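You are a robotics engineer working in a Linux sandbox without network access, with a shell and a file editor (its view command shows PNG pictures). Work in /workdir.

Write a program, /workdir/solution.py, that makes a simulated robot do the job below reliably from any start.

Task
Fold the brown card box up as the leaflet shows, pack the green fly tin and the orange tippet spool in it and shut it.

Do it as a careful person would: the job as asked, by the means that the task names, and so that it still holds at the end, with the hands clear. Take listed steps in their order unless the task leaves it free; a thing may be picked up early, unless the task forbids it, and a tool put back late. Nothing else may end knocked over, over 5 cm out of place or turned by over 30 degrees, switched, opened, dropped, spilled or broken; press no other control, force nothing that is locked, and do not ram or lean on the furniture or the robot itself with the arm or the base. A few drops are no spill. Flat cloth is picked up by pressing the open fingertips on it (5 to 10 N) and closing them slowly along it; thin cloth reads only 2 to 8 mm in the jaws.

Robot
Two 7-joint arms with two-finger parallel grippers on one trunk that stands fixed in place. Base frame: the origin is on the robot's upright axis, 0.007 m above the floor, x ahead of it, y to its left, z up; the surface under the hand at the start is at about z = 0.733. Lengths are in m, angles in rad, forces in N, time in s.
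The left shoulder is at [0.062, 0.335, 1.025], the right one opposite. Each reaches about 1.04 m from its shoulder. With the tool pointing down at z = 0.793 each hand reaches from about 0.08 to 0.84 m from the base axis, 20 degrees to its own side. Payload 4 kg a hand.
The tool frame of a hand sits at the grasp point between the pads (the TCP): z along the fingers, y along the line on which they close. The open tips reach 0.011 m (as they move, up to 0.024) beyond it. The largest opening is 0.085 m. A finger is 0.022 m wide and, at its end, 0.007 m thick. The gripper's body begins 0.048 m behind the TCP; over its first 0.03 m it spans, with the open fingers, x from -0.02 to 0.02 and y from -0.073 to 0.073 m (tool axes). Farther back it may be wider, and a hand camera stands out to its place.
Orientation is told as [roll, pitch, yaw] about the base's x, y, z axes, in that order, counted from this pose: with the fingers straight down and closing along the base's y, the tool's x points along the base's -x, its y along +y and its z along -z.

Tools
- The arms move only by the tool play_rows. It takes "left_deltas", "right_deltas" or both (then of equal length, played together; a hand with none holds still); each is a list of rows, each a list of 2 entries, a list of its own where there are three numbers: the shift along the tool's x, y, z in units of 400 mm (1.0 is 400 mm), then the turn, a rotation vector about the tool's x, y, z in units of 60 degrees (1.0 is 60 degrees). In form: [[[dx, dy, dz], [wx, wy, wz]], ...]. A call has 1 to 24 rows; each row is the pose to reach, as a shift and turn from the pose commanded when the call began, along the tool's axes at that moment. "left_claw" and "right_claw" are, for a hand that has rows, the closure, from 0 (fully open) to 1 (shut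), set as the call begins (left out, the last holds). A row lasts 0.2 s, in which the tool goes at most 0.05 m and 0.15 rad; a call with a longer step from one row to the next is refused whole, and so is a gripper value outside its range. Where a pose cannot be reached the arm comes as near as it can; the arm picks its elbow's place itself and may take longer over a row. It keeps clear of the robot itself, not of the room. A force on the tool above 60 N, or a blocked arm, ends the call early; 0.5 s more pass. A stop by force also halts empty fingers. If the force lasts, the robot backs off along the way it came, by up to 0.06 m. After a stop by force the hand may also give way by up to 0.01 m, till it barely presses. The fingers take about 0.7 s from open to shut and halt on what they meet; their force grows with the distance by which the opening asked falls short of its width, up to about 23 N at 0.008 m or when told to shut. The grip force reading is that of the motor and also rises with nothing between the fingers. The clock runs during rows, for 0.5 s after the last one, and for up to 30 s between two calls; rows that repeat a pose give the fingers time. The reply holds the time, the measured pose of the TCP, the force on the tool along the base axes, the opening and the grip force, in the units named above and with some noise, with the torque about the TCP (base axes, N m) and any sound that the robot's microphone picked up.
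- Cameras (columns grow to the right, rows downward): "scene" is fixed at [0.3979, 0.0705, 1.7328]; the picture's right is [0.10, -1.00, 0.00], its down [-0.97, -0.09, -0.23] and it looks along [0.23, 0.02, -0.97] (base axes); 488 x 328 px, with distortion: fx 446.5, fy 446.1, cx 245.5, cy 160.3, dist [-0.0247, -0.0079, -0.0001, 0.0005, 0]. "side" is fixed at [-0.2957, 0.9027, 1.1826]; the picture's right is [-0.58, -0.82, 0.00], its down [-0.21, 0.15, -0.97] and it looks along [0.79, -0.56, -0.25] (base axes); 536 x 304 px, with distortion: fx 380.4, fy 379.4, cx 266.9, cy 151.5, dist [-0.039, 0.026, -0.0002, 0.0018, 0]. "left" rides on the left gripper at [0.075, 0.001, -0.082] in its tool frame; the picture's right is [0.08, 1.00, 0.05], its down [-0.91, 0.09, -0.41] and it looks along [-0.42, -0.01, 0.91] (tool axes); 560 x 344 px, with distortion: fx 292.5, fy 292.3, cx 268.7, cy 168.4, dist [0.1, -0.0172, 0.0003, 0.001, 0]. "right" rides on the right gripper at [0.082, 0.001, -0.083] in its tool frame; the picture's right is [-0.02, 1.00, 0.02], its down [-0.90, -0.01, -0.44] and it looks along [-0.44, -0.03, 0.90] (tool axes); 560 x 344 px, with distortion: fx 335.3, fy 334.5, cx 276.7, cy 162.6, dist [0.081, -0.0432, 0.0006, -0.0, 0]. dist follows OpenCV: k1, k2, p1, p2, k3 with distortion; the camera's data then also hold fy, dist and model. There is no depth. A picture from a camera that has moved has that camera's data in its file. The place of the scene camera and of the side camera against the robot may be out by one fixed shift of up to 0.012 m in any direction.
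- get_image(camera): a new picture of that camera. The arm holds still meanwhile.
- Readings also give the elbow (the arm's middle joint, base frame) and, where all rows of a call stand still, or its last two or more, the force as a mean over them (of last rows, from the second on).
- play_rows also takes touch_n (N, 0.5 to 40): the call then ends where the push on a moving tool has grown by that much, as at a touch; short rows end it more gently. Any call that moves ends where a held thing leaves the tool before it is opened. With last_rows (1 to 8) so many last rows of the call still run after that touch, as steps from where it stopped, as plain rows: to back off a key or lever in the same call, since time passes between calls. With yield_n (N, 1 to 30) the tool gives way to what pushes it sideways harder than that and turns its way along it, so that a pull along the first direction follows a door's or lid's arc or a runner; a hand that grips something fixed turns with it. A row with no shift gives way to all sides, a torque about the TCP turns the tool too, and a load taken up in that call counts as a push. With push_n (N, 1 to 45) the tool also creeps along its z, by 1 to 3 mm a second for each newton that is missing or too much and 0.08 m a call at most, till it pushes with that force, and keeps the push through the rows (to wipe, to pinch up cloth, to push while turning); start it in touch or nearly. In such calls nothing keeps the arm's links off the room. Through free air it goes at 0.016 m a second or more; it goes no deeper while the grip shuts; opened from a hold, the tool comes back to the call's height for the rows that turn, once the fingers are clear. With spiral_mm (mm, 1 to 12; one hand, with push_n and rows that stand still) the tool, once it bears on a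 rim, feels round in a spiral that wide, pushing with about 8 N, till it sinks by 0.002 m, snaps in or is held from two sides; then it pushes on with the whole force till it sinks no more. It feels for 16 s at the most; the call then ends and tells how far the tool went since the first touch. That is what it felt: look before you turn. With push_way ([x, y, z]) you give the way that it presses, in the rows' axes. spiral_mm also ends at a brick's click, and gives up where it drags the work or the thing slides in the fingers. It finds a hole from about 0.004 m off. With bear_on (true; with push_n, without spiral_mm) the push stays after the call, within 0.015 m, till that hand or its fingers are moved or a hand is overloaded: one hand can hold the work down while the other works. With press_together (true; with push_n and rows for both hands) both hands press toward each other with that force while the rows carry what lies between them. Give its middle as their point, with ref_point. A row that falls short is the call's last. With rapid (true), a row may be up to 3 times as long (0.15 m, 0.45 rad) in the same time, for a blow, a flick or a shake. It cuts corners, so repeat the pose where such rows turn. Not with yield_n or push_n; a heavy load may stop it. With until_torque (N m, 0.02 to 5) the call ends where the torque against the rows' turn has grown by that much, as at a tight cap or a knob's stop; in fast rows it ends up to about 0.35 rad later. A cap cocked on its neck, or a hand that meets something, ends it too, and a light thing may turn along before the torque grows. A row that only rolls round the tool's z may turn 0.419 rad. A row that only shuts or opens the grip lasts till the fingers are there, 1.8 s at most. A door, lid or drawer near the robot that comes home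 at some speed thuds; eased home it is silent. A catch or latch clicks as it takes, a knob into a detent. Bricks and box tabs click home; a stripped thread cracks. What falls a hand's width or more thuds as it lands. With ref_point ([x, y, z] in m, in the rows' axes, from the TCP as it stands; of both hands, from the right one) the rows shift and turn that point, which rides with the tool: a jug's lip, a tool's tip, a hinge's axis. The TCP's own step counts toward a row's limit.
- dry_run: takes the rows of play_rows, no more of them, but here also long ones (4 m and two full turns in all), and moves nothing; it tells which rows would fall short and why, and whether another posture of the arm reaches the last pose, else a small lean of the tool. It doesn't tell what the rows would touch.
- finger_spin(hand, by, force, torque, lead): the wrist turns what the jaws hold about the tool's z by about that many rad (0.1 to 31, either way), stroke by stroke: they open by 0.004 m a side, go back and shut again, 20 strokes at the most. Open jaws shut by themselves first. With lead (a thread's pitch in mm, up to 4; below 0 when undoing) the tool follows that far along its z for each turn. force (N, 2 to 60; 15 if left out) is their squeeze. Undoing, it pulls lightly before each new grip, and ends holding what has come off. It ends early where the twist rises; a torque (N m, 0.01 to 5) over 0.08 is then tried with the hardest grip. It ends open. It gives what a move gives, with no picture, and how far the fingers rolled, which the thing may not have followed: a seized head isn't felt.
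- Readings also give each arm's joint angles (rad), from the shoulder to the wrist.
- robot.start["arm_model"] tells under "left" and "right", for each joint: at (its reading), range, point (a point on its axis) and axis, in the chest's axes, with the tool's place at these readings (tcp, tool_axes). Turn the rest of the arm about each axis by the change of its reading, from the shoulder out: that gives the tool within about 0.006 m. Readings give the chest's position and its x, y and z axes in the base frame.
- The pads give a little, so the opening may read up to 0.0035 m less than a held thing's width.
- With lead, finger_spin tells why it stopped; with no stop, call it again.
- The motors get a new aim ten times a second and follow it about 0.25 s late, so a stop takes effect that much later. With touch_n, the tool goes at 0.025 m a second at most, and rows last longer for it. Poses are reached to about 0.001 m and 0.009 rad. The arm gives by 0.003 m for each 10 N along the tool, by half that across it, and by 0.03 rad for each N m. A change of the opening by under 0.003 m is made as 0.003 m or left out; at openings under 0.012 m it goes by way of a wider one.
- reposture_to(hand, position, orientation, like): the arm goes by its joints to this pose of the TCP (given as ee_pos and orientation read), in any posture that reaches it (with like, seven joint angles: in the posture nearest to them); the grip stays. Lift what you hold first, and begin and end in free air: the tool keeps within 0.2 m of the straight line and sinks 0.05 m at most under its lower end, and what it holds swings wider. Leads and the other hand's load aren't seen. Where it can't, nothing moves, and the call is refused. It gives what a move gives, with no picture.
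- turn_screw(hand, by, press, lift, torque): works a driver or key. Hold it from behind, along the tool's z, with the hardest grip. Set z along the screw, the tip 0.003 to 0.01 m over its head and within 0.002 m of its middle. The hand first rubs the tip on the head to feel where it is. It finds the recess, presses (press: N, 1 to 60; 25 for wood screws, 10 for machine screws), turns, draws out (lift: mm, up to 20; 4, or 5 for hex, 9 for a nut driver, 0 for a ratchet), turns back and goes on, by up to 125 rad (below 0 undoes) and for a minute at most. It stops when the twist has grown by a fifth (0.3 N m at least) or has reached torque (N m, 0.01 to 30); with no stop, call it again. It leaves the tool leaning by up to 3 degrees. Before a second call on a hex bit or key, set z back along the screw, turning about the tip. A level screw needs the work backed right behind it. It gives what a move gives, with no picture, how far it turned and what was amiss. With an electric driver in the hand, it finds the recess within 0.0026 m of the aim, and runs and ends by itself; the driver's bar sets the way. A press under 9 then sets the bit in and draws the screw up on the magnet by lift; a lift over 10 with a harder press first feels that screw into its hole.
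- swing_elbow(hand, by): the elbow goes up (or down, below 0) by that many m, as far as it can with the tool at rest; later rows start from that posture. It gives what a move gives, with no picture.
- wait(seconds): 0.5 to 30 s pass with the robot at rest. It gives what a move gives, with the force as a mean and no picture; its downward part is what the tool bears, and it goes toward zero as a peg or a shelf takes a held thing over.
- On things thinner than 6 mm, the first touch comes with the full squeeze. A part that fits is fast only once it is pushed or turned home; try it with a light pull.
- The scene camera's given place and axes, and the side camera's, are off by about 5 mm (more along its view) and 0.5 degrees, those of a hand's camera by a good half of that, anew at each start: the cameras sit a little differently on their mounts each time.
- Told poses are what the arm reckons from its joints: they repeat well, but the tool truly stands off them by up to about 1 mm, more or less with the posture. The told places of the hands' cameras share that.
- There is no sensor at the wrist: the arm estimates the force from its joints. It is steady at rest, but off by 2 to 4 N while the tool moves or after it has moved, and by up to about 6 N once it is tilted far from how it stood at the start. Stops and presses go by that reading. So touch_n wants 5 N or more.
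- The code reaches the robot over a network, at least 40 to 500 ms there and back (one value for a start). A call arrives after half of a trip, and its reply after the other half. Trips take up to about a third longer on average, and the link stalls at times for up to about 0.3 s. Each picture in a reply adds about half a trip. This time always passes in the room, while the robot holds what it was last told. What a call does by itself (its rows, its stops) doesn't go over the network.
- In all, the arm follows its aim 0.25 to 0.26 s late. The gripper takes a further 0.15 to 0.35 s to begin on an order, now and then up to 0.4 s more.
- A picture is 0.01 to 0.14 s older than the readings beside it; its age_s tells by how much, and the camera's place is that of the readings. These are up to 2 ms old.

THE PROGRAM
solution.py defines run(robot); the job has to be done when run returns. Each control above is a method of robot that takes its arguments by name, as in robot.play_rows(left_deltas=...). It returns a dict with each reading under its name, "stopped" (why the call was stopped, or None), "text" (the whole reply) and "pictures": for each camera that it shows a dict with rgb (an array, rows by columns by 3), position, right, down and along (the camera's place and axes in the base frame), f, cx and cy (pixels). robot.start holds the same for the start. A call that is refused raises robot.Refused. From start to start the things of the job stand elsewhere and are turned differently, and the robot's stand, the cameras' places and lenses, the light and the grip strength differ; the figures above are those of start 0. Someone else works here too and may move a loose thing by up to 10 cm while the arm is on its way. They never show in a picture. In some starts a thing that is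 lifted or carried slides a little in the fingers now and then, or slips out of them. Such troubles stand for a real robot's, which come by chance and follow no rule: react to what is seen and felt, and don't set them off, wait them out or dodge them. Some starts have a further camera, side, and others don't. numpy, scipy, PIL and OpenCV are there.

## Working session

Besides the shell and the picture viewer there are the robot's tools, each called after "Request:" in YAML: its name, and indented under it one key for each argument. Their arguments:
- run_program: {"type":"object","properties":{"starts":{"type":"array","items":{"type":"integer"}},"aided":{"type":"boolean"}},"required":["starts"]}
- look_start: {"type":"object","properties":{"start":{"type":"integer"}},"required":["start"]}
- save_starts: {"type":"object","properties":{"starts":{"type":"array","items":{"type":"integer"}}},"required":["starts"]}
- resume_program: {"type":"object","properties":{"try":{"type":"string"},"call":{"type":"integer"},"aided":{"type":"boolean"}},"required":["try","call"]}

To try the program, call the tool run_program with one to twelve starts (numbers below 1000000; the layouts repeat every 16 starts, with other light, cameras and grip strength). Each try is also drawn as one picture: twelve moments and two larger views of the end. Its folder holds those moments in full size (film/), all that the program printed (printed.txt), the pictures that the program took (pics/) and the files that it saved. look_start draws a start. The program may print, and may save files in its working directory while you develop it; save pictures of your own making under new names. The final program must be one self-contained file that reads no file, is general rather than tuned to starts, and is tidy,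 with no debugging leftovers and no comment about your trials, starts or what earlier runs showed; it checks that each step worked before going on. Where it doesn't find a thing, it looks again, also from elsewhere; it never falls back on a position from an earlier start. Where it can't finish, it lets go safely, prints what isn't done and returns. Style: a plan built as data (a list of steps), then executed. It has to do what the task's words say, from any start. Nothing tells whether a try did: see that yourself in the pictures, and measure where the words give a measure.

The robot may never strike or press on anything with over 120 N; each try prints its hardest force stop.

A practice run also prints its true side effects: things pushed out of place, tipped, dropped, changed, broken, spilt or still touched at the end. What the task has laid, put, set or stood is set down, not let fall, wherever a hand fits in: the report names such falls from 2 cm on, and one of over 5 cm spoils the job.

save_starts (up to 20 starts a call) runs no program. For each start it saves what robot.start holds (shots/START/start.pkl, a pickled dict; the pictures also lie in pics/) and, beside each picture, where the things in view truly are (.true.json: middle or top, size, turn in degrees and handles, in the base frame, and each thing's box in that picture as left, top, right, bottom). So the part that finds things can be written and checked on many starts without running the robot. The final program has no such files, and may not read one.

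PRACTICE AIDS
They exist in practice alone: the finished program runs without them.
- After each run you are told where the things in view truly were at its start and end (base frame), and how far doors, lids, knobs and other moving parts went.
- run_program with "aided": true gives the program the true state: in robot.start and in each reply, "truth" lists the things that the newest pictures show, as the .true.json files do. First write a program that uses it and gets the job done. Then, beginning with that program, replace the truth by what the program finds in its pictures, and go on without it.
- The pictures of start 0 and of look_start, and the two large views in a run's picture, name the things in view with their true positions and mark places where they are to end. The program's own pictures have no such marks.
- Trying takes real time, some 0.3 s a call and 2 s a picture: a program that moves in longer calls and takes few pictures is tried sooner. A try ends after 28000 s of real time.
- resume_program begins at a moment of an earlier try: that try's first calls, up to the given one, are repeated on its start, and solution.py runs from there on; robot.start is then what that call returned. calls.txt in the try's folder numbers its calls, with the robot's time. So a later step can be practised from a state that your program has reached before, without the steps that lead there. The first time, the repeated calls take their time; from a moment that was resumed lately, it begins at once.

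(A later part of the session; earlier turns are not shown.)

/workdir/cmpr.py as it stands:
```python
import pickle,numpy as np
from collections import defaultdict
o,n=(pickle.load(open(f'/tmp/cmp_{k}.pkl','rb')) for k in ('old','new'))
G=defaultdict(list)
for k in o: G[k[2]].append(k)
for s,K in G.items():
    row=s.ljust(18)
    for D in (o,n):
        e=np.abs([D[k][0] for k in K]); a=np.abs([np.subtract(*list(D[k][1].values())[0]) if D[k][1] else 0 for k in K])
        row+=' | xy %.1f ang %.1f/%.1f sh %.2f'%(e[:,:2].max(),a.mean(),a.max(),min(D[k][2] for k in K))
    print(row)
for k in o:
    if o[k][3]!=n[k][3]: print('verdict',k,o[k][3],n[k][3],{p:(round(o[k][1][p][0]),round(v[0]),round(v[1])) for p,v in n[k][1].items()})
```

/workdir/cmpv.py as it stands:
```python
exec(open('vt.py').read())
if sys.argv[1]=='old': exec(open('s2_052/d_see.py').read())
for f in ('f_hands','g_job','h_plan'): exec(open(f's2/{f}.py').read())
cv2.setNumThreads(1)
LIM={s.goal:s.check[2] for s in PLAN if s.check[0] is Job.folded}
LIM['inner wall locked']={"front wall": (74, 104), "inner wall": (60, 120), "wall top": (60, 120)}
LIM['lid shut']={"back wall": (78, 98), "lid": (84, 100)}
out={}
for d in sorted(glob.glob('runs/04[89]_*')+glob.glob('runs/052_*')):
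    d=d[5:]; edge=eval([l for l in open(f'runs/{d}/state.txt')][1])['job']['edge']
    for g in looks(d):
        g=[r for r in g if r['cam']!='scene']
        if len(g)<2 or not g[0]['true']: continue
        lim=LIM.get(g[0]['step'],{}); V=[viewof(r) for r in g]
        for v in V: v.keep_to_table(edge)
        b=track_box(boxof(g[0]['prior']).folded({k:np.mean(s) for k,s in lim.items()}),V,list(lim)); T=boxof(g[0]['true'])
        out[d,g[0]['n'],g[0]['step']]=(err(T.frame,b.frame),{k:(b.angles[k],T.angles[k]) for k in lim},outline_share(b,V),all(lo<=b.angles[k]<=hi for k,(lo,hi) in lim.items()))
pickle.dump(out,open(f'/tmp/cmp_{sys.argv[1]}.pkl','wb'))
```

```bash
cd /workdir && sed -i 's/err(T.frame,b.frame)/err(T.frame,b)/' cmpv.py && (OMP_NUM_THREADS=1 python3 cmpv.py old > /tmp/o.txt 2>&1 & OMP_NUM_THREADS=1 python3 cmpv.py new > /tmp/n.txt 2>&1; wait); tail -3 /tmp/o.txt /tmp/n.txt; python3 cmpr.py
```

```text
blank laid ready   | xy 1.3 ang 0.0/0.0 sh 0.91 | xy 1.3 ang 0.0/0.0 sh 0.91
near side up       | xy 2.0 ang 2.5/14.5 sh 0.89 | xy 2.0 ang 1.7/4.2 sh 0.92
far side up        | xy 1.4 ang 1.3/1.9 sh 0.93 | xy 1.4 ang 1.3/1.9 sh 0.94
far front ear in   | xy 1.6 ang 1.3/2.8 sh 0.93 | xy 1.6 ang 1.3/2.8 sh 0.93
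near front ear in  | xy 1.5 ang 1.3/6.3 sh 0.91 | xy 1.5 ang 1.2/5.9 sh 0.91
far back ear in    | xy 1.6 ang 2.6/4.1 sh 0.93 | xy 1.6 ang 2.6/4.1 sh 0.93
near back ear in   | xy 1.6 ang 1.2/3.6 sh 0.93 | xy 1.6 ang 1.2/3.6 sh 0.93
front wall up      | xy 1.5 ang 0.9/8.0 sh 0.90 | xy 1.5 ang 0.9/8.0 sh 0.90
inner wall locked  | xy 1.8 ang 1.2/8.5 sh 0.92 | xy 1.8 ang 1.1/8.5 sh 0.85
far wing up        | xy 1.7 ang 0.5/1.7 sh 0.97 | xy 1.7 ang 0.5/1.7 sh 0.97
near wing up       | xy 1.7 ang 0.9/3.5 sh 0.96 | xy 1.7 ang 0.8/1.8 sh 0.96
flap up            | xy 1.8 ang 0.4/2.2 sh 0.97 | xy 1.8 ang 0.4/2.2 sh 0.97
back wall up       | xy 1.4 ang 1.2/2.9 sh 0.97 | xy 1.4 ang 1.1/2.7 sh 0.97
tin packed         | xy 1.4 ang 0.0/0.0 sh 0.99 | xy 1.4 ang 0.0/0.0 sh 0.99
tin moved up       | xy 1.3 ang 0.0/0.0 sh 0.98 | xy 1.4 ang 0.0/0.0 sh 0.98
spool packed       | xy 1.5 ang 0.0/0.0 sh 0.98 | xy 1.5 ang 0.0/0.0 sh 0.98
lid shut           | xy 1.3 ang 1.6/3.0 sh 0.95 | xy 1.3 ang 1.6/3.0 sh 0.95
verdict ('048_start22', 49, 'near side up') False True {'near side': (81, 86, 84), 'near front ear': (-4, -7, -6), 'near back ear': (-6, -6, -6)}
verdict ('048_start31', 57, 'near side up') False True {'near side': (101, 90, 86), 'near front ear': (-11, -12, -11), 'near back ear': (-11, -11, -11)}tail: option used in invalid context -- 3
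```

```bash
cd /workdir && cat s2/a_geom.py s2/b_arms.py s2/c_box.py
```

```text
"""Folds the card mailer box, packs the fly tin and the tippet spool in it and shuts it.

Poses of the base frame are in metres. Places on the box are in millimetres of the box's own frame,
angles in degrees. The hand at the box's front end is called FRONT, the one at its lid end BACK.
"""
from collections import namedtuple
from contextlib import suppress
from itertools import product

import cv2
import numpy as np
from scipy.spatial import KDTree
from scipy.spatial.transform import Rotation

# ---------------------------------------------------------------- geometry

UP = np.array([0.0, 0.0, 1.0])
FINGERS_DOWN = np.diag([-1.0, 1.0, -1.0])
HANDS = {"left": 1, "right": -1}
FRONT, BACK = -1, 1


def vec(*values):
    return np.array(values, float)


def unit(v):
    return v / np.linalg.norm(v, axis=-1, keepdims=True)


def cos(degrees):
    return np.cos(np.radians(degrees))


def sin(degrees):
    return np.sin(np.radians(degrees))


def tan(degrees):
    return np.tan(np.radians(degrees))


def rotation(vector):
    return cv2.Rodrigues(np.asarray(vector, float))[0]


def rotation_vector(matrix):
    return Rotation.from_matrix(matrix).as_rotvec()


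def axes_from(z, x):
    """Right-handed axes with the given z and with x as near as can be to the given one."""
    z = unit(z)
    x = unit(x - z * (x @ z))
    return np.column_stack([x, np.cross(z, x), z])


class Frame:
    """A frame on the table in mm, with y along the heading and x to the side where the robot is."""

    def __init__(self, origin, heading):
        self.origin, self.heading = np.array(origin, float), heading
        y = vec(cos(heading), sin(heading), 0)
        x = np.cross(y, UP)
        self.axes = np.column_stack([x if x[0] < 0 else -x, y, UP])

    def place(self, points):
        return self.origin + np.asarray(points, float) @ self.axes.T / 1000

    def local(self, points):
        return (points - self.origin) @ self.axes * 1000

    def moved(self, shift, turn=0.0):
        return Frame(self.place(shift), self.heading + turn)


# ---------------------------------------------------------------- the arms

class ArmModel:
    """Forward and inverse kinematics of one arm in the base frame."""

    def __init__(self, start, hand):
        model = start["arm_model"][hand]
        chest, axes = np.array(start["chest position"]), np.array(start["chest axes"])
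        self.at = np.array(model["at"])
        self.low, self.high = np.array(model["range"]).T
        self.points = chest + np.array(model["point"]) @ axes
        self.axes = np.array([unit(a) for a in model["axis"]]) @ axes
        self.tcp = chest + np.array(model["tcp"]) @ axes
        self.tool = (np.array(model["tool_axes"]) @ axes).T

    def forward(self, joints):
        """Tool position and axes, and the joints' points and axes."""
        turn, shift, points, axes = np.eye(3), np.zeros(3), [], []
        for point, axis, angle in zip(self.points, self.axes, joints - self.at):
            points.append(turn @ point + shift)
            axes.append(turn @ axis)
            turn = turn @ rotation(axis * angle)
            shift = points[-1] - turn @ point
        return turn @ self.tcp + shift, turn @ self.tool, np.array(points), np.array(axes)

    def inverse(self, pose, seed, upright=0.0):
        """Joints near the seed for a pose, and the miss; `upright` draws the elbow over the arm."""
        joints = np.array(seed, float)
        for _ in range(60):
            position, tool, points, axes = self.forward(joints)
            error = np.r_[pose[0] - position, 0.3 * rotation_vector(pose[1] @ tool.T)]
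            jacobian = np.vstack([np.cross(axes, position - points).T, 0.3 * axes.T])
            inverse = jacobian.T @ np.linalg.inv(jacobian @ jacobian.T + 1e-4 * np.eye(6))
            wish = -upright * joints * [0, 0, 1, 0, 0, 0, 0]
            step = inverse @ (error - jacobian @ wish) + wish
            joints = np.clip(joints + step / max(1.0, np.abs(step).max() / 0.4), self.low, self.high)
            if np.abs(step).max() < 1e-3:
                break
        return joints, np.linalg.norm(error)

    def margin(self, joints):
        return min((joints - self.low).min(), (self.high - joints).min())

    def posture(self, pose):
        """The elbow-up joints for a pose."""
        seeds = [vec(0, 0.7, 0, 1.4, 0, 1.0, roll) for roll in (0.0, -2.0, 2.0)]
        found = [self.inverse(pose, seed, upright=1.0) for seed in seeds]
        return min(found, key=lambda f: 100 * f[1] - self.margin(f[0]))[0]


class Hitch(Exception):
    """A step did not go as planned."""


def tip_reach(opening):
    """How far the fingertips reach beyond the TCP at this opening (mm)."""
    return np.sqrt(57.5 ** 2 - (opening / 2 - 5.7) ** 2) - 33.0


def hand_balls(opening):
    """Rows of (centre, radius) in mm of the tool frame that cover a hand."""
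    tip, half = tip_reach(opening), opening / 2
    finger = [(x, half + 6, tip - back, 9) for x in (-6, 6) for back in range(6, 45, 8)]
    finger += [(0, half + 16, tip - 45, 16), (0, 0.3 * half + 38, -52, 24), (0, 15, -60, 24)]
    body = [(0, 0, -100, 48), (0, 0, -150, 52), (75, 0, -100, 35)]
    return np.array(body + [(x, side * y, z, radius) for x, y, z, radius in finger for side in (-1, 1)])


def between(a, b, step, turn=0.14):
    """Evenly spaced poses from a (left out) to b."""
    swing = rotation_vector(a[1].T @ b[1])
    count = int(np.ceil(max(1, np.linalg.norm(b[0] - a[0]) / step, np.linalg.norm(swing) / turn)))
    return [(a[0] + (b[0] - a[0]) * k / count, a[1] @ rotation(swing * k / count))
            for k in range(1, count + 1)]


class Arms:
    """Moves the hands through absolute poses of the base frame and keeps the latest readings."""

    def __init__(self, robot):
        self.robot = robot
        self.reading = robot.start
        self.model = {hand: ArmModel(robot.start, hand) for hand in ("left", "right")}
        self.aim = {hand: self.pose(hand) for hand in self.model}
        self.opening = {hand: self.width(hand) for hand in self.model}
        self.clicks, self.adrift = 0, set()

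    def pose(self, hand):
        turn = Rotation.from_euler("xyz", self.reading[hand + "_orientation"]).as_matrix()
        return np.array(self.reading[hand + "_ee_pos"]), turn @ FINGERS_DOWN

    def joints(self, hand):
        return np.array(self.reading[hand + "_joint angles"])

    def width(self, hand):
        return 1000 * self.reading[hand + "_gripper_width"]

    def force(self, hand):
        return np.array(self.reading.get(hand + "_mean force", self.reading[hand + "_contact_force"]))

    def balls(self):
        """Rows of (centre, radius) that cover both arms and hands."""
        balls = []
        for hand, model in self.model.items():
            position, tool = self.pose(hand)
            balls += [vec(*(position + tool @ ball[:3]), ball[3]) for ball in hand_balls(self.width(hand)) / 1000]
            joints = [*model.forward(self.joints(hand))[2][[1, 3, 5]], position - 0.2 * tool[:, 2]]
            balls += [vec(*point, 0.065) for a, b in zip(joints, joints[1:]) for point in np.linspace(a, b, 9)]
        return np.array(balls)

    def take(self, reply):
        self.reading = reply
        self.clicks += reply["text"].count("click")

    def play(self, rows, openings, **options):
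        """Plays the rows of one or both hands so that they end together."""
        count = max(map(len, rows.values()))
        rows = {hand: [poses[((k + 1) * len(poses) - 1) // count] for k in range(count)]
                for hand, poses in rows.items()}
        for first in range(0, count, 24):
            call = dict(options)
            for hand, poses in rows.items():
                origin, axes = self.aim[hand]
                call[hand + "_deltas"] = [
                    [(axes.T @ (position - origin) / 0.4).tolist(),
                     (rotation_vector(axes.T @ tool) / (np.pi / 3)).tolist()]
                    for position, tool in poses[first:first + 24]]
                if first == 0 and hand in openings:
                    call[hand + "_claw"] = float(np.clip(1 - openings[hand] / 85, 0, 1))
            self.take(self.robot.play_rows(**call))
            for hand, poses in rows.items():
                self.aim[hand] = poses[first:first + 24][-1]
            if self.reading["stopped"] or "hand out of reach" in self.reading["text"]:
                halted = set(HANDS if self.reading["stopped"] else rows)
                self.adrift |= halted
                self.aim.update({hand: self.pose(hand) for hand in halted})
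                raise Hitch(self.reading["stopped"] or "out of reach")

    def wait(self, seconds):
        self.take(self.robot.wait(seconds=seconds))

    def reposture(self, hand, pose):
        """Goes to the pose by the joints, into the elbow-up posture."""
        orientation = Rotation.from_matrix(pose[1] @ FINGERS_DOWN).as_euler("xyz")
        self.take(self.robot.reposture_to(hand=hand, position=pose[0].tolist(), orientation=orientation.tolist(),
                                          like=self.model[hand].posture(pose).tolist()))
        self.aim[hand] = self.pose(hand) if self.reading["stopped"] else pose
        self.adrift.discard(hand)


# ---------------------------------------------------------------- the box

Panel = namedtuple("Panel", "parent hinge out outline")
CARD = 3.0
SIDES = {"far": -1, "near": 1}


def blank_panels():
    """The flat blank: each panel's parent, a point of its crease, its way out from there and its outline."""
    def across(parent, start, end, width, end_width):
        outline = [(width, start), (end_width, end), (-end_width, end), (-width, start)]
        return Panel(parent, vec(0, start, 0), vec(0, np.sign(end), 0), outline)

    panels = {
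        "floor": across(None, -64, 64, 91.5, 91.5),
        "front wall": across("floor", -64, -119.3, 92.5, 92.5),
        "wall top": across("front wall", -119.3, -126.2, 89, 88.5),
        "inner wall": across("wall top", -126.2, -178.5, 88.5, 86),
        "back wall": across("floor", 64, 119.2, 90, 90),
        "lid": across("back wall", 119.2, 237.3, 87.5, 87.5),
        "flap": across("lid", 237.3, 283.5, 81, 70),
    }
    ear = [(92.5, 60.6), (144.6, 60.6), (144.6, 104), (134, 120), (92.5, 120)]
    wing = [(87, 123), (98, 129), (119, 148), (133, 178), (133, 212), (87, 230)]
    wall = [(91.5, -60.6), (146.8, -60.6), (146.8, 60.6), (91.5, 60.6)]
    for name, side in SIDES.items():
        out = vec(side, 0, 0)
        panels[name + " side"] = Panel("floor", 91.5 * out, out, np.multiply(wall, (side, 1)))
        panels[name + " wing"] = Panel("lid", 87 * out, out, np.multiply(wing, (side, 1)))
        for end_name, end in (("front", -1), ("back", 1)):
            panels[f"{name} {end_name} ear"] = Panel(
                name + " side", vec(0, 60.6 * end, 0), vec(0, end, 0), np.multiply(ear, (side, end)))
    return panels


PANELS = blank_panels()


def panel_solids():
    """Each panel's bounding planes, and rows of (panel, point, edge normal, face normal) along all rims."""
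    planes, rims = [], []
    for index, panel in enumerate(PANELS.values()):
        corners = np.array([vec(x, y, 0) for x, y in panel.outline])
        bounds = [vec(0, 0, 1, CARD), vec(0, 0, -1, 0)]
        for a, b in zip(corners, np.roll(corners, -1, axis=0)):
            normal = unit(np.cross(b - a, UP))
            normal *= np.sign(normal @ (a - corners.mean(0)))
            bounds.append(vec(*normal, normal @ a))
            count = int(np.linalg.norm(b - a) / 5)
            for point in np.linspace(a, b, 2 * count + 1)[1::2]:
                rims += [vec(index, *point, *normal, *-UP), vec(index, *(point + CARD * UP), *normal, *UP)]
        planes.append(bounds + bounds[-1:] * (8 - len(bounds)))
    return np.array(planes), np.array(rims)


PLANES, RIMS = panel_solids()
RIM_PANEL = RIMS[:, 0].astype(int)


def families(names):
    """These panels and all that hang from them."""
    children = [child for child, panel in PANELS.items() if panel.parent in names]
    return set(names) | families(children) if children else set(names)


class Box:
    """The box at one place with its creases at given angles; the frame lies under the floor's middle."""

    def __init__(self, frame, angles):
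        self.frame, self.angles = frame, {**dict.fromkeys(PANELS, 0.0), **angles}
        placed = {None: (frame.axes, 1000 * frame.origin)}
        for name, panel in PANELS.items():
            turn, shift = placed[panel.parent]
            x, y, _ = panel.out * np.radians(self.angles[name])
            folded = turn @ rotation([y, -x, 0])
            placed[name] = folded, shift + (turn - folded) @ (panel.hinge + CARD / 2 * UP)
        self.turns, self.shifts = map(np.array, zip(*(placed[name] for name in PANELS)))

    def folded(self, angles):
        return Box(self.frame, {**self.angles, **angles})

    def turned(self, rims, column):
        return np.einsum("nij,nj->ni", self.turns[RIM_PANEL[rims]], RIMS[rims, column:column + 3])

    def points(self, rims):
        return (self.turned(rims, 1) + self.shifts[RIM_PANEL[rims]]) / 1000

    def first_hit(self, eye, rays):
        """How far each ray from the eye goes before it meets card."""
        normals = np.einsum("pij,pkj->kpi", self.turns, PLANES[..., :3])
        gaps = PLANES[..., 3].T / 1000 + (normals * (self.shifts / 1000 - eye)).sum(-1)
        slopes = normals @ rays.T + 1e-12
        reach = gaps[..., None] / slopes
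        enter = np.where(slopes < 0, reach, 0).max(0)
        leave = np.where(slopes > 0, reach, np.inf).min(0)
        return np.where(enter < leave, enter, np.inf).min(0)

    def contour(self, eye, names=PANELS):
        """The rim points seen as outlines from the eye, their outward ways, and which have no card behind."""
        rims = np.flatnonzero(np.array([name in names for name in PANELS])[RIM_PANEL])
        sight, edge, face = self.points(rims) - eye, self.turned(rims, 4), self.turned(rims, 7)
        on_edge, on_face = (sight * edge).sum(1), (sight * face).sum(1)
        keep = on_edge * on_face < 0
        outward = unit((edge * np.abs(on_face)[:, None] + face * np.abs(on_edge)[:, None])[keep])
        close, wide = (self.first_hit(eye, unit(sight[keep] + aside * outward)) for aside in (0.0008, 0.0035))
        seen = np.minimum(close, wide) > np.linalg.norm(sight[keep], axis=1) + 0.012
        return rims[keep][seen], outward[seen], np.isinf(np.minimum(close, wide)[seen])
```

```bash
cd /workdir && cat s2/d_see.py s2/e_table.py
```

```text
# ---------------------------------------------------------------- seeing

CELL = 0.003
MAP_CORNER = vec(0.1, -0.9)
MAP_SHAPE = (350, 600)


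def cells_to_places(cells, height):
    flat = MAP_CORNER + CELL * np.asarray(cells, float)
    return np.concatenate([flat, np.full(flat.shape[:-1] + (1,), height)], axis=-1)


def sample(image, pixels):
    """The image at a table of pixel places; NaN outside it."""
    return cv2.remap(image, pixels.astype(np.float32), None, cv2.INTER_LINEAR, borderValue=(np.nan,) * 4)


class View:
    """A picture with its camera; `fix` corrects that camera's place (mm), turn (degrees) and zoom (%)."""

    def __init__(self, camera, picture, fix, robot_balls):
        self.camera, self.fix = camera, fix
        self.told_place = np.array(picture["position"])
        self.told_axes = np.column_stack([picture[key] for key in ("right", "down", "along")])
        self.told_focal = vec(picture["f"], picture.get("fy", picture["f"]))
        self.centre = vec(picture["cx"], picture["cy"])
        self.distortion = np.array(picture.get("dist", np.zeros(5)), float)
        colour = cv2.GaussianBlur(np.asarray(picture["rgb"], np.float32), (0, 0), 0.7)
        red, green, blue = np.moveaxis(np.log(colour + 8), 2, 0)
        self.tones = np.dstack([red - blue, green, green - red])
        self.tones[self.covered(robot_balls)] = np.nan
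        self.card = None

    def eye(self, fix=None):
        return self.told_place + self.told_axes @ (self.fix if fix is None else fix)[:3] / 1000

    def axes(self, fix=None):
        return self.told_axes @ rotation(np.radians((self.fix if fix is None else fix)[3:6]))

    def focal(self, fix=None):
        return self.told_focal * (1 + (self.fix if fix is None else fix)[6] / 100)

    def project(self, points, fix=None):
        local = (points - self.eye(fix)) @ self.axes(fix)
        x, y = np.moveaxis(local[..., :2] / np.maximum(local[..., 2:], 1e-4), -1, 0)
        k1, k2, p1, p2, k3 = self.distortion
        r2 = np.minimum(x * x + y * y, 1.5)
        scale = 1 + r2 * (k1 + r2 * (k2 + r2 * k3)) + np.clip(2 * (p1 * y + p2 * x), -0.1, 0.1)
        return np.stack([x * scale + p2 * r2, y * scale + p1 * r2], -1) * self.focal(fix) + self.centre

    def cast(self, pixels, height):
        """Where the pixels' rays meet the level plane at this height."""
        flat = ((np.asarray(pixels, float) - self.centre) / self.focal()).reshape(-1, 1, 2)
        flat = cv2.undistortPoints(flat, np.eye(3), self.distortion)[:, 0]
        rays = np.c_[flat, np.ones(len(flat))] @ self.axes().T
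        return self.eye() + rays * (height - self.eye()[2]) / rays[:, 2:]

    def covered(self, balls):
        """The pixels behind the robot, which is given as rows of (centre, radius)."""
        mask = np.zeros(self.tones.shape[:2], np.uint8)
        sight = balls[:, :3] - self.eye()
        depths, distances = sight @ self.axes()[:, 2], np.linalg.norm(sight, axis=1)
        for pixel, radius, depth, distance in zip(self.project(balls[:, :3]), balls[:, 3], depths, distances):
            if depth > max(2 * radius, 0.5 * distance):
                size = self.told_focal[0] * radius / depth * np.sqrt(distance / depth)
                cv2.circle(mask, (int(pixel[0]), int(pixel[1])), int(size) + 3, 1, -1)
        return mask > 0

    def keep_to_table(self, edge):
        """Tells card (1) from the grey top (-1) by its warmth, which is blanked beyond the table's edge."""
        pixels = np.indices(self.tones.shape[:2])[::-1].reshape(2, -1).T
        beyond = edge.local(self.cast(pixels, edge.origin[2]))[:, 0] > 0
        self.tones[beyond.reshape(self.tones.shape[:2]), 0] = np.nan
        warmth = self.tones[::2, ::2, 0]
        self.card = np.nan_to_num(np.clip((warmth - np.nanpercentile(warmth, 10) - 0.22) / 0.08, -1, 1))

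    def card_under(self, box):
        """How much more card than table shows where the box would stand in the picture."""
        shape = np.zeros(self.card.shape, np.uint8)
        pixels = np.round(self.project(box.points(slice(None))) / 2).clip(-2000, 2000).astype(np.int32)
        for index in range(len(PANELS)):
            cv2.fillConvexPoly(shape, cv2.convexHull(pixels[RIM_PANEL == index]), 1)
        return (self.card * shape).sum()

    def from_above(self, image, height):
        """The image laid out as a map of the level plane at this height."""
        return sample(image, self.project(cells_to_places(np.dstack(np.indices(MAP_SHAPE)), height)))

    def edges(self, box, reach, names=PANELS):
        """The box's outline points in view, and how like an edge the picture is up to `reach` pixels off them."""
        rims, outward, clear = box.contour(self.eye(), names)
        points = box.points(rims)
        pixels = self.project(points)
        normals = unit(self.project(points + 0.001 * outward) - pixels + 1e-9)
        if not len(rims):
            return rims, normals, clear, np.zeros((0, 2 * reach + 1))
        steps = np.arange(-reach - 1.5, reach + 2)[:, None]
        profile = sample(self.tones, pixels[:, None] + normals[:, None] * steps)
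        drop, near = profile[:, :-3] - profile[:, 3:], slice(max(reach - 3, 0), reach + 4)
        clear &= np.isfinite(drop[:, near, 0]).all(1)
        strength = np.where(clear[:, None], drop[..., 0] / 0.16, np.abs(drop[..., 1]) / 0.2)
        known = np.isfinite(strength[:, near]).all(1)
        return rims[known], normals[known], clear[known], np.nan_to_num(strength[known])


def outline_score(box, views, names):
    """Outline points off any edge count against the box; those on an edge between card and card count for it."""
    found = [view.edges(box, 1, names) for view in views]
    return sum((np.clip(strength.mean(1), 0, np.where(clear, 0.45, 1)) - 0.45).sum() for _, _, clear, strength in found)


def outline_share(box, views):
    """The share of the box's outline against the room that the pictures bear out."""
    found = [view.edges(box, 2) for view in views]
    hits = np.concatenate([strength[clear].max(1) > 0.5 for _, _, clear, strength in found])
    return hits.sum() / max(len(hits), 60)


def sweep_panels(box, views, choices, expected):
    """The box with that choice of its panels' angles that fits the pictures best."""
    def merit(angles):
        guess = box.folded(angles)
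        return (sum(view.card_under(guess) for view in views) / 25 + outline_score(guess, views, families(angles))
                - 0.15 * sum(min(abs(angle - expected[name]), 30) for name, angle in angles.items()))

    return box.folded(max(choices, key=merit))


def search_table(box, view, turns):
    """Slides the box's outline over the whole table, at each of these turns, to where it fits best."""
    height, half = box.frame.origin[2], 115
    warmth = view.from_above(view.tones[..., 0], height)
    card = np.clip((warmth - np.nanpercentile(warmth[100:230, 130:470], 30)) / 0.35, 0, 1)
    card = np.pad(np.nan_to_num(card, nan=0.5), half, constant_values=0.5).astype(np.float32)
    best, found = -np.inf, box
    for turn in turns:
        choice = Box(box.frame.moved(vec(0, 0, 0), turn), box.angles)
        rays = choice.points(slice(None)) - view.eye()
        shadow = view.eye() + rays * (height - view.eye()[2]) / rays[:, 2:]
        cells = np.round((shadow - box.frame.origin)[:, 1::-1] / CELL + half).astype(np.int32)
        shape = np.zeros((2 * half + 1,) * 2, np.float32)
        for index in range(len(PANELS)):
            cv2.fillConvexPoly(shape, cv2.convexHull(cells[RIM_PANEL == index]), 1)
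        scores = cv2.matchTemplate(card, shape - cv2.blur(shape, (15, 15)), cv2.TM_CCORR)
        if scores.max() > best:
            best, cell = scores.max(), np.unravel_index(scores.argmax(), scores.shape)
            found = Box(Frame(cells_to_places(cell, height), choice.frame.heading), box.angles)
    return found


def matched_edges(box, view, reach, names):
    """Outline points with their normals, the pixels of the edges found near them, and their weights."""
    rims, normals, clear, strength = view.edges(box, reach, names)
    offsets = np.arange(-reach, reach + 1)
    best = offsets[(np.minimum(strength, 1 + 0.3 * strength) * (1 - 0.3 * (offsets / reach) ** 2)).argmax(1)]
    peak = np.clip(strength, 1e-3, None) ** 2 * (np.abs(offsets - best[:, None]) <= 2)
    pixels = view.project(box.points(rims)) + normals * (peak @ offsets / peak.sum(1))[:, None]
    return rims, normals, pixels, np.where(clear, 1.0, 0.15) * (peak.max(1) > 0.25) * (np.abs(best) < reach)


def fit_box(box, views, slack, height_slack=0.0, reaches=(12, 8, 5, 4, 4), names=PANELS):
    """Fits the box's outline to the pictures; `slack` names the creases and cameras that may give, and how far."""
    spreads = {"place": vec(10, 10, height_slack, 3), **{key: np.atleast_1d(value) for key, value in slack.items()}}
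    ends = np.cumsum([len(spread) for spread in spreads.values()])

    def unpack(state):
        change = {key: part * spreads[key] for key, part in zip(spreads, np.split(state, ends[:-1]))}
        angles = {name: box.angles[name] + change.get(name, [0])[0] for name in PANELS}
        fixes = [view.fix + change.get(view.camera, 0) for view in views]
        return Box(box.frame.moved(change["place"][:3], change["place"][3]), angles), fixes

    def misses(state, matches):
        guess, fixes = unpack(state)
        return np.concatenate([((view.project(guess.points(rims), fix) - pixels) * normals).sum(1)
                               for view, fix, (rims, normals, pixels, _) in zip(views, fixes, matches)])

    total, steps = np.zeros(ends[-1]), np.eye(ends[-1])
    for reach in reaches:
        matches = [matched_edges(box, view, reach, names) for view in views]
        miss, state = misses(0 * total, matches), 0 * total
        slopes = np.column_stack([(misses(0.01 * step, matches) - miss) / 0.01 for step in steps])
        for scale in np.geomspace(reach, 0.2 * reach, 6):
            weight = np.concatenate([match[3] for match in matches]) / (1 + ((miss + slopes @ state) / scale) ** 2)
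            weighted = 0.3 * slopes.T * weight
            state = -np.linalg.solve(weighted @ slopes + steps, weighted @ miss + total)
        total += state
        box, fixes = unpack(state)
        for view, fix in zip(views, fixes):
            view.fix[:] = fix
    return box


def track_box(box, views, changed):
    """Fits a box that stands about where it is expected; the changed panels may stand at any angle."""
    loose, expected = families(changed), box.angles
    box = fit_box(box, views, {}, reaches=(30, 16, 8), names=set(PANELS) - loose)
    spans = [(-45, 125) if "ear" in name else (-15, 125) for name in changed]
    if len(changed) > 1:
        twins = [name for name in changed if PANELS[name].parent == PANELS[changed[1]].parent]
        pairs = product(range(0, 110, 6), range(*spans[1], 15))
        box = sweep_panels(box, views, [{changed[0]: a, **dict.fromkeys(twins, b)} for a, b in pairs], expected)
    for name, span in zip(changed, spans):
        box = sweep_panels(box, views, [{name: angle} for angle in np.arange(*span, 2.5)], expected)
    slack = {name: 8 if name in loose else 3 for name in PANELS if box.angles[name] or name in loose}
    return fit_box(box, views, slack, reaches=(10, 6, 4, 4))


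# ---------------------------------------------------------------- the table and the things on it

def green(tones):
    return [tones[..., 2] > threshold for threshold in np.arange(-0.1, 0.6, 0.015)]


def dark_green(tones):
    shade = cv2.blur(np.nan_to_num(tones[..., 1], nan=5), (31, 31)) - tones[..., 1]
    tint = np.where(tones[..., 2] > np.nanmedian(tones[..., 2]) + 0.04, tones[..., 2] + 0.4 * shade, -1)
    return [tint > threshold for threshold in np.arange(0, 0.6, 0.015)]


def orange(tones):
    return [-tones[..., 2] > threshold for threshold in np.arange(0.2, 0.6, 0.02)]


def orange_in_glare(tones):
    glow = np.where(tones[..., 2] < -0.04, tones[..., 1] - 2 * tones[..., 2], 0)
    return [glow > threshold for threshold in np.arange(5.0, 5.9, 0.03)]


Kind = namedtuple("Kind", "colours length width round")
Sighting = namedtuple("Sighting", "middle way length width")
THINGS = {"tin": Kind([green, dark_green], 81, 52, False), "spool": Kind([orange, orange_in_glare], 53, 53, True)}
THING_HEIGHT = 16.0


def footprint(view, blob, kind, level):
    """The thing that has this blob as its picture when it stands on that level, if shape and size fit."""
    top, foot = (1000 * view.cast(blob, level + height / 1000)[:, :2].astype(np.float32)
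                 for height in (THING_HEIGHT, 2))
    area, shape = (cv2.contourArea(top), top) if kind.round else cv2.intersectConvexConvex(
        cv2.convexHull(top), cv2.convexHull(foot))
    if area < 1000:
        return None
    middle, sides, angle = cv2.minAreaRect(shape)
    length, width = max(sides), min(sides)
    angle += 90 * (sides[0] < sides[1])
    full = np.pi * cv2.minEnclosingCircle(shape)[1] ** 2 if kind.round else length * width
    blur = 1000 * (view.eye()[2] - level) / view.focal()[0]
    size = vec(kind.length, kind.width)
    if area < 0.84 * full or np.any(np.abs(vec(length, width) - size - blur) > 0.22 * size + blur):
        return None
    return Sighting(vec(*np.divide(middle, 1000), level), vec(cos(angle), sin(angle), 0), length, width)


def blobs(mask, smoothed):
    """The convex hulls of the mask's patches."""
    mask = cv2.medianBlur(mask.astype(np.uint8), 5 if smoothed else 1)
    return [cv2.convexHull(rim)[:, 0] for rim in cv2.findContours(mask, cv2.RETR_LIST, cv2.CHAIN_APPROX_SIMPLE)[0]
            if len(rim) > 10 and cv2.contourArea(rim, oriented=True) < -10]


def find_thing(view, name, level):
    """The blob of the thing's colour, shape and size that stays so over the most colour thresholds."""
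    kind = THINGS[name]
    for colour in kind.colours:
        found = [footprint(view, blob, kind, level) for mask in colour(view.tones) for blob in blobs(mask, kind.round)]
        found = [sighting for sighting in found if sighting]
        groups = [[other for other in found if np.linalg.norm(other.middle - one.middle) < 0.008] for one in found]
        group = max(groups, key=len, default=[])
        if len(group) > 2:
            return group[len(group) // 2]
    return None


def first_sighting(views, name, level):
    return next(filter(None, (find_thing(view, name, level) for view in views)), None)


def radius_of(sighting):
    return np.hypot(sighting.length, 1.6 * (sighting.length - sighting.width)) / 2


def table_edge(view, height):
    """A frame on the line where the grey table top ends toward the robot."""
    warmth = view.from_above(view.tones[..., 0], height)
    step = np.clip(np.nan_to_num(np.roll(warmth, 2, 0) - np.roll(warmth, -2, 0)), -0.15, 0.15)
    step = np.pad(step, ((200, 200), (0, 0)))
    middle = MAP_SHAPE[1] // 2
    rows, columns, slants = np.arange(30, 190), np.arange(-170, 171), np.arange(-35, 35, 0.5)
    scores = np.array([step[200 + rows[:, None] - np.round(columns * tan(slant)).astype(int), middle + columns].sum(1)
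                       for slant in slants])
    slant, row = np.unravel_index(scores.argmax(), scores.shape)
    return Frame(cells_to_places((rows[row], middle), height), 90 + slants[slant])


def clutter(view, box, edge, sightings):
    """Places on the table where anything shows but the plain top, the box and the things to pack."""
    height = box.frame.origin[2]
    tones = cv2.GaussianBlur(view.from_above(view.tones, height), (0, 0), 0.8)
    contrast = np.nan_to_num(np.linalg.norm(np.dstack(np.gradient(tones, axis=(0, 1))), axis=2))
    _, labels, stats, _ = cv2.connectedComponentsWithStats((contrast > 0.022).astype(np.uint8))
    marked = (labels > 0) & (stats[labels, cv2.CC_STAT_AREA] > 100)
    places = cells_to_places(2 * np.argwhere(marked[::2, ::2]), height)
    places = places[edge.local(places)[:, 0] < -20]
    keep = blank_distance(box.frame.local(places)) > 14
    for sighting in sightings:
        keep &= np.linalg.norm(places - sighting.middle, axis=1) > 0.0005 * sighting.length + 0.03
    places = places[keep]
    return places[KDTree(places).query_ball_point(places, 0.03, return_length=True) > 12]


def distance_table():
    """Distances from the flat blank in mm, over a grid of 2 mm around its floor's middle."""
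    free = np.ones((501, 501), np.uint8)
    for panel in PANELS.values():
        cv2.fillConvexPoly(free, np.round(np.fliplr(panel.outline) / 2 + 250).astype(np.int32), 0)
    return 2 * cv2.distanceTransform(free, cv2.DIST_L2, 5)


DISTANCES = distance_table()


def blank_distance(points):
    cells = np.clip(np.round(points[..., :2] / 2 + 250).astype(int), 0, 500)
    return DISTANCES[cells[..., 0], cells[..., 1]]


def hands_for(frame):
    """Which hand works at which end of the box."""
    return dict(zip((FRONT, BACK), ("left", "right") if frame.axes[1, 1] < 0 else ("right", "left")))


def drag_path(start, goal, detour, count=12):
    """Frames from start to goal, bowed toward the robot by `detour` (m)."""
    turn = (goal.heading - start.heading + 180) % 360 - 180
    return [Frame(start.origin + share * (goal.origin - start.origin) - vec(detour * sin(180 * share), 0, 0),
                  start.heading + share * turn) for share in np.linspace(0, 1, count + 1)]


def in_the_way(sighting, path, margin=40):
    """Whether the blank would push the thing on this path, or end too near it for the fingers."""
    gaps = [blank_distance(frame.local(sighting.middle)) - radius_of(sighting) for frame in path]
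    return gaps[-1] < margin or min(gaps) < min(gaps[0] - 3, 10)


WRIST_RANGE = {FRONT: [(-130, -180, 0), (-25, 85, 0), (132, -182, 0), (0, -345, 0)],
               BACK: [(-133, 130, 0), (-146, 320, 0), (132, 182, 0), (146, 320, 0), (140, 355, 0)]}


def work_path(frame, edge, obstacles, sightings, shoulders):
    """The way to the best place for folding: on the table, in easy reach and with room for the hands."""
    def room(place):
        return blank_distance(place.local(obstacles)).min(initial=100)

    def place_cost(path):
        goal, clear = path[-1], room(path[-1])
        spans = [1000 * np.linalg.norm((wrist - shoulders[hand])[:2])
                 for end, hand in hands_for(goal).items() for wrist in goal.place(WRIST_RANGE[end])]
        overhang = edge.local(goal.place([(145, -60, 0), (145, 60, 0), (135, 230, 0)]))[:, 0].max()
        excess = vec(max(spans) - 670, 305 - min(spans), overhang - 5, 75 - clear)
        return (np.maximum(0.7 * excess, 0).sum() + np.maximum(10 * (excess - 38), 0).sum()
                + 25 * sum(in_the_way(one, path) for one in sightings)
                + 100 * np.linalg.norm(goal.origin - frame.origin) + 0.5 * abs(goal.heading % 180 - 90))

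    def path_cost(path):
        clear = [room(place) for place in path]
        return place_cost(path) + 20 * max(min(clear[0], 20) - min(clear), 0)

    along = edge.heading + 180 * (frame.axes[1, 1] < 0)
    goals = [Frame(edge.place((-inset, side, 0)), along + turn)
             for inset in range(100, 180, 10) for side in range(-160, 200, 15) for turn in range(-15, 16, 3)]
    goals.sort(key=lambda goal: place_cost([goal]))
    return min((drag_path(frame, goal, detour) for goal in goals[:150] for detour in (0, 0.02, 0.04)), key=path_cost)
```

```bash
cd /workdir && cat s2/f_hands.py s2/h_plan.py
```

```text
# ---------------------------------------------------------------- the hands, in the box's frame

Leg = namedtuple("Leg", "tip attitude speed")
Fold = namedtuple("Fold", "hinge out length attitude opening")


def leaning(end, lean, sideways=0.0):
    """A hand that closes across the box, its body and camera toward its own end."""
    return axes_from(vec(-tan(sideways), -end * tan(lean), -1), vec(0, end, 0))


def lengthwise(end, lean):
    """A hand that closes along the box, leaning toward its own end, its camera away from the robot."""
    return axes_from(leaning(end, lean)[:, 2], vec(-1, 0, 0))


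def corner(attitude, way):
    """From the middle of the shut fingertips to their outermost corner or edge along `way`."""
    x, y = attitude[:, 0], attitude[:, 1]
    return 11 * x * np.sign(round(x @ way, 3)) + 7.5 * y * np.sign(round(y @ way, 3))


def low_corner(attitude, out, opening):
    """From the middle of the fingertips to the low corner that pushes against `out`; a pad's, if open."""
    if not opening:
        return corner(attitude, -UP - 0.05 * out)
    x, y = attitude[:, 0], attitude[:, 1]
    return 11 * x * np.sign(round(-x[2], 3)) + opening / 2 * y * np.sign(y @ out)


def midway(end, y, z, lean, speed=60, ahead=11, attitude=leaning):
    """A leg in the box's middle plane for the point `ahead` of the fingertips' middle, seen from their end."""
    return Leg(vec(0, y + end * ahead * cos(lean), z - ahead * sin(lean)), attitude(end, lean), speed)


class Hands:
    """Moves the middles of the fingertips along legs that are given in a frame on the table."""

    def __init__(self, robot, frame):
        self.arms, self.frame = Arms(robot), frame
        self.held_at, self.attempt = None, 0

    def hand(self, end):
        return hands_for(self.frame)[end]

    def pose(self, end, tip, attitude):
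        tool = axes_from(self.frame.axes @ attitude[:, 2], self.frame.axes @ attitude[:, 0])
        return self.frame.place(tip) - tool[:, 2] * tip_reach(self.arms.opening[self.hand(end)]) / 1000, tool

    def stance(self, end, position, tool):
        reach = tip_reach(self.arms.opening[self.hand(end)]) / 1000
        local = self.frame.axes.T @ tool
        return self.frame.local(position + tool[:, 2] * reach), axes_from(local[:, 2], local[:, 0])

    def tip(self, end):
        return self.stance(end, *self.arms.pose(self.hand(end)))[0]

    def aimed(self, end):
        return self.stance(end, *self.arms.aim[self.hand(end)])

    def force(self, end):
        return self.frame.axes.T @ self.arms.force(self.hand(end))

    def width(self, end):
        return self.arms.width(self.hand(end))

    def shifted(self, end, shift, speed):
        tip, attitude = self.aimed(end)
        return Leg(tip + shift, attitude, speed)

    def over(self, end, tip, attitude, height=90):
        """Legs up, across and down to a place."""
        here, now = self.aimed(end)
        up = [Leg(vec(*here[:2], height), now, 200)] if here[2] < height - 5 else []
        return up + [Leg(vec(*tip[:2], max(height, tip[2])), attitude, 240), Leg(tip, attitude, 160)]

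    def move(self, legs, openings=None, **options):
        """Moves one or both hands along their legs, at the legs' speeds in mm/s."""
        openings = {self.hand(end): opening for end, opening in (openings or {}).items()}
        self.arms.opening.update(openings)
        rows = {}
        for end in legs:
            poses = [self.arms.aim[self.hand(end)]]
            for tip, attitude, speed in legs[end]:
                poses += between(poses[-1], self.pose(end, tip, attitude), min(0.048, speed * 0.0002))
            rows[self.hand(end)] = poses[1:]
        self.arms.play(rows, openings, **options)

    def go(self, end, *legs, opening=None, **options):
        self.move({end: legs}, None if opening is None else {end: opening}, **options)

    def grip(self, end, opening):
        hand = self.hand(end)
        self.arms.opening[hand] = opening
        self.arms.play({hand: [self.arms.aim[hand]]}, {hand: opening})

    def bear(self, wanted, tries=3):
        """Shifts the hands' aims until they feel these forces (NaN: any)."""
        for _ in range(tries):
            excess = {end: np.nan_to_num(self.force(end) - force) for end, force in wanted.items()}
            if max(np.abs(force).max() for force in excess.values()) < 2.0:
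                return
            self.move({end: [self.shifted(end, np.clip(force * [0.65, 0.75, 0.5], -9, 9), 25)] * 2
                       for end, force in excess.items()})

    def pressing(self, end, spot, lean=25, depth=11):
        """Legs that press shut fingers on card that lies flat."""
        attitude = leaning(end, lean)
        tip = vec(*spot[:2], CARD) - corner(attitude, -UP)
        return self.over(end, tip + 8 * UP, attitude) + [Leg(tip + depth * vec(0.2, 0, -1), attitude, 30)]

    def hold(self, end, spot, lean=25):
        """Holds the box down at this spot."""
        self.go(end, *self.pressing(end, spot, lean), opening=0)
        if self.force(end)[2] < 6 or self.tip(end)[2] > 12:
            raise Hitch("the holding fingers are not on flat card")
        self.held_at = self.tip(end)
        self.bear({end: vec(-3, np.nan, 32)}, 1)
        if self.force(end)[2] < 24:
            self.bear({end: vec(-2, np.nan, 32)}, 1)

    def slid(self, end):
        """How far the card has slid with the holding fingers."""
        return (self.tip(end) - self.held_at) * [1, 1, 0]

    def follow(self, end):
        self.frame = self.frame.moved(self.slid(end))

    def letting_go(self, end):
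        """Legs that take the load off a pressing hand without dragging the card."""
        return [Leg(self.tip(end) + lift * UP, self.aimed(end)[1], 60) for lift in (1, 10)]

    def hook(self, end, fold, start, stop, push):
        """Presses a fingertip on a panel's cut edge and carries that round the crease by friction."""
        hinge, out, length, attitude, opening = fold
        edge = (hinge + out * length * cos(start) + UP * max(length * sin(start) - 12, 0)
                - low_corner(attitude, out, opening))
        if start:
            self.go(end, *self.over(end, edge + 12 * out, attitude, 0), opening=opening)
        else:
            self.go(end, *self.over(end, edge - 12 * out + 12 * UP, attitude, 75),
                    Leg(edge - 12 * out - 1.5 * UP, attitude, 25), opening=opening)
            edge[2] = min(self.tip(end)[2] - CARD - 0.2 + 0.5 * out[0], edge[2]) - 0.8 * self.attempt
            self.go(end, Leg(edge - 12 * out + 7 * UP, attitude, 60), Leg(edge + 6 * out + 7 * UP, attitude, 60),
                    Leg(edge + 6 * out, attitude, 20))
        self.go(end, Leg(edge - 7 * out, attitude, 25))
        unstrained = Leg(*self.aimed(-end), 10)
        self.bear({end: np.where(out == 0, np.nan, push * out), -end: np.where(out == 0, np.nan, -0.7 * push * out)})
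        base = self.aimed(end)[0] - length * (out * cos(start) + UP * sin(start))
        arc = [Leg(base + length * (out * cos(angle) + UP * sin(angle)), attitude, 40)
               for angle in np.arange(start + 5, stop + 1, 5)]
        self.go(end, *arc[:4])
        self.go(end, *arc[4:8] or arc[-1:])
        self.move({end: arc[8:] or [self.shifted(end, 8 * out, 40)], -end: [unstrained]})
        self.follow(-end)

    def lift_edge(self, end, fold, start, stop, push):
        """Raises a panel; a flat one is first lifted a little and let go, to get the finger well under its edge."""
        if start < 8:
            self.hook(end, fold, 0, 40, push)
            self.go(end, self.shifted(end, 26 * fold.out - 22 * UP, 60))
            start = 15
        self.hook(end, fold, min(start, stop - 10), stop, push)

    def get_behind(self, end, fold, start, push):
        """Gets shut fingers behind a panel, which is hooked up first if it lies flat."""
        if start < 25:
            self.hook(end, fold, 0, 60, push)
        else:
            beside = fold.hinge + fold.out * (fold.length + 8) + 10 * UP - low_corner(fold.attitude, fold.out, 0)
            self.go(end, *self.over(end, beside, fold.attitude, 75), opening=0)

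    def crease(self, end, fold, angle, dwell):
        """Pushes a raised panel on to this angle and keeps it there while the crease sets."""
        hinge, out, length, attitude, opening = fold
        contact = low_corner(attitude, out, opening) if opening else corner(attitude, -out - 0.05 * UP)
        radii, half = length - vec(8, 10, 12, 14, 14, 14, 14, 14), CARD / 2
        arc = [Leg(hinge + out * (radius * cos(a) + half * sin(a)) + UP * (half + radius * sin(a) - half * cos(a))
                   - contact, attitude, 70) for radius, a in zip(radii, np.linspace(85, angle, len(radii)))]
        if opening:
            self.grip(end, opening)
        self.go(end, *arc)
        push = UP * cos(angle) - out * sin(angle)
        for _ in range(2):
            self.follow(-end)
            lag = (arc[-1].tip - self.tip(end)) @ push
            self.go(end, self.shifted(end, push * np.clip(1.6 * lag, -2, 10), 40))
        self.arms.wait(dwell)
        self.go(end, *[leg._replace(speed=130) for leg in arc[::-2]],
                Leg(hinge + out * 25 + UP * (length + 14) - contact, attitude, 130))


# ---------------------------------------------------------------- the plan

Step = namedtuple("Step", "goal action check")
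EARS = [name for end in ("front", "back") for name in PANELS if name.endswith(end + " ear")]
PLAN = [
    Step("blank found", (Job.survey,), (Job.blank_found,)),
    Step("blank laid ready", (Job.lay_ready,), (Job.lies_ready,)),
    *[Step(side + " side up", (Job.fold_side, side + " side"),
           (Job.folded, "tray",
            {side + " side": (84.5, 100), side + " front ear": (-50, 50), side + " back ear": (-50, 50)}))
      for side in ("near", "far")],
    *[Step(name + " in", (Job.fold_ear, name), (Job.folded, "tray", {name: (66, 110)})) for name in EARS],
    Step("front wall up", (Job.raise_front,),
         (Job.folded, "tray", {"front wall": (22, 68), "inner wall": (-25, 55), "wall top": (-35, 45)})),
    Step("inner wall locked", (Job.lock_inner_wall,), (Job.locked,)),
    *[Step(name + " up", (Job.fold_wing, name), (Job.folded, "lid", {name: (88, 106)}))
      for name in ("far wing", "near wing")],
    Step("flap up", (Job.fold_flap,), (Job.folded, "lid", {"flap": (35, 80)})),
    Step("back wall up", (Job.raise_back,), (Job.folded, "open", {"back wall": (25, 65), "lid": (-20, 20)})),
    Step("tin packed", (Job.pack, "tin", -26), (Job.lies_inside, "tin", -60, 10)),
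    Step("tin moved up", (Job.nudge_tin,), (Job.lies_inside, "tin", -60, -40)),
    Step("spool packed", (Job.pack, "spool", 27), (Job.lies_inside, "spool", 0, 55)),
    Step("lid shut", (Job.shut,), (Job.is_shut,)),
]
ATTEMPTS = (0, 1, 2, 1, 2)


def carry_out(job, step):
    """Tries a step until its check says that it worked; a higher attempt is made with more force."""
    def attempt(method, *arguments):
        try:
            return method(job, *arguments)
        except (Hitch, job.robot.Refused, ValueError, cv2.error) as trouble:
            print(f"{step.goal}: {trouble}")
            return None

    for job.attempt in ATTEMPTS:
        attempt(Job.keep_in_place)
        attempt(*step.action)
        attempt(Job.let_go)
        if attempt(*step.check):
            return True
    return False


def run(robot):
    job = Job(robot)
    for index, step in enumerate(PLAN):
        if not carry_out(job, step):
            print("Not done: " + ", ".join(rest.goal for rest in PLAN[index:]))
            return
    print("The box is folded, packed and shut.")
```

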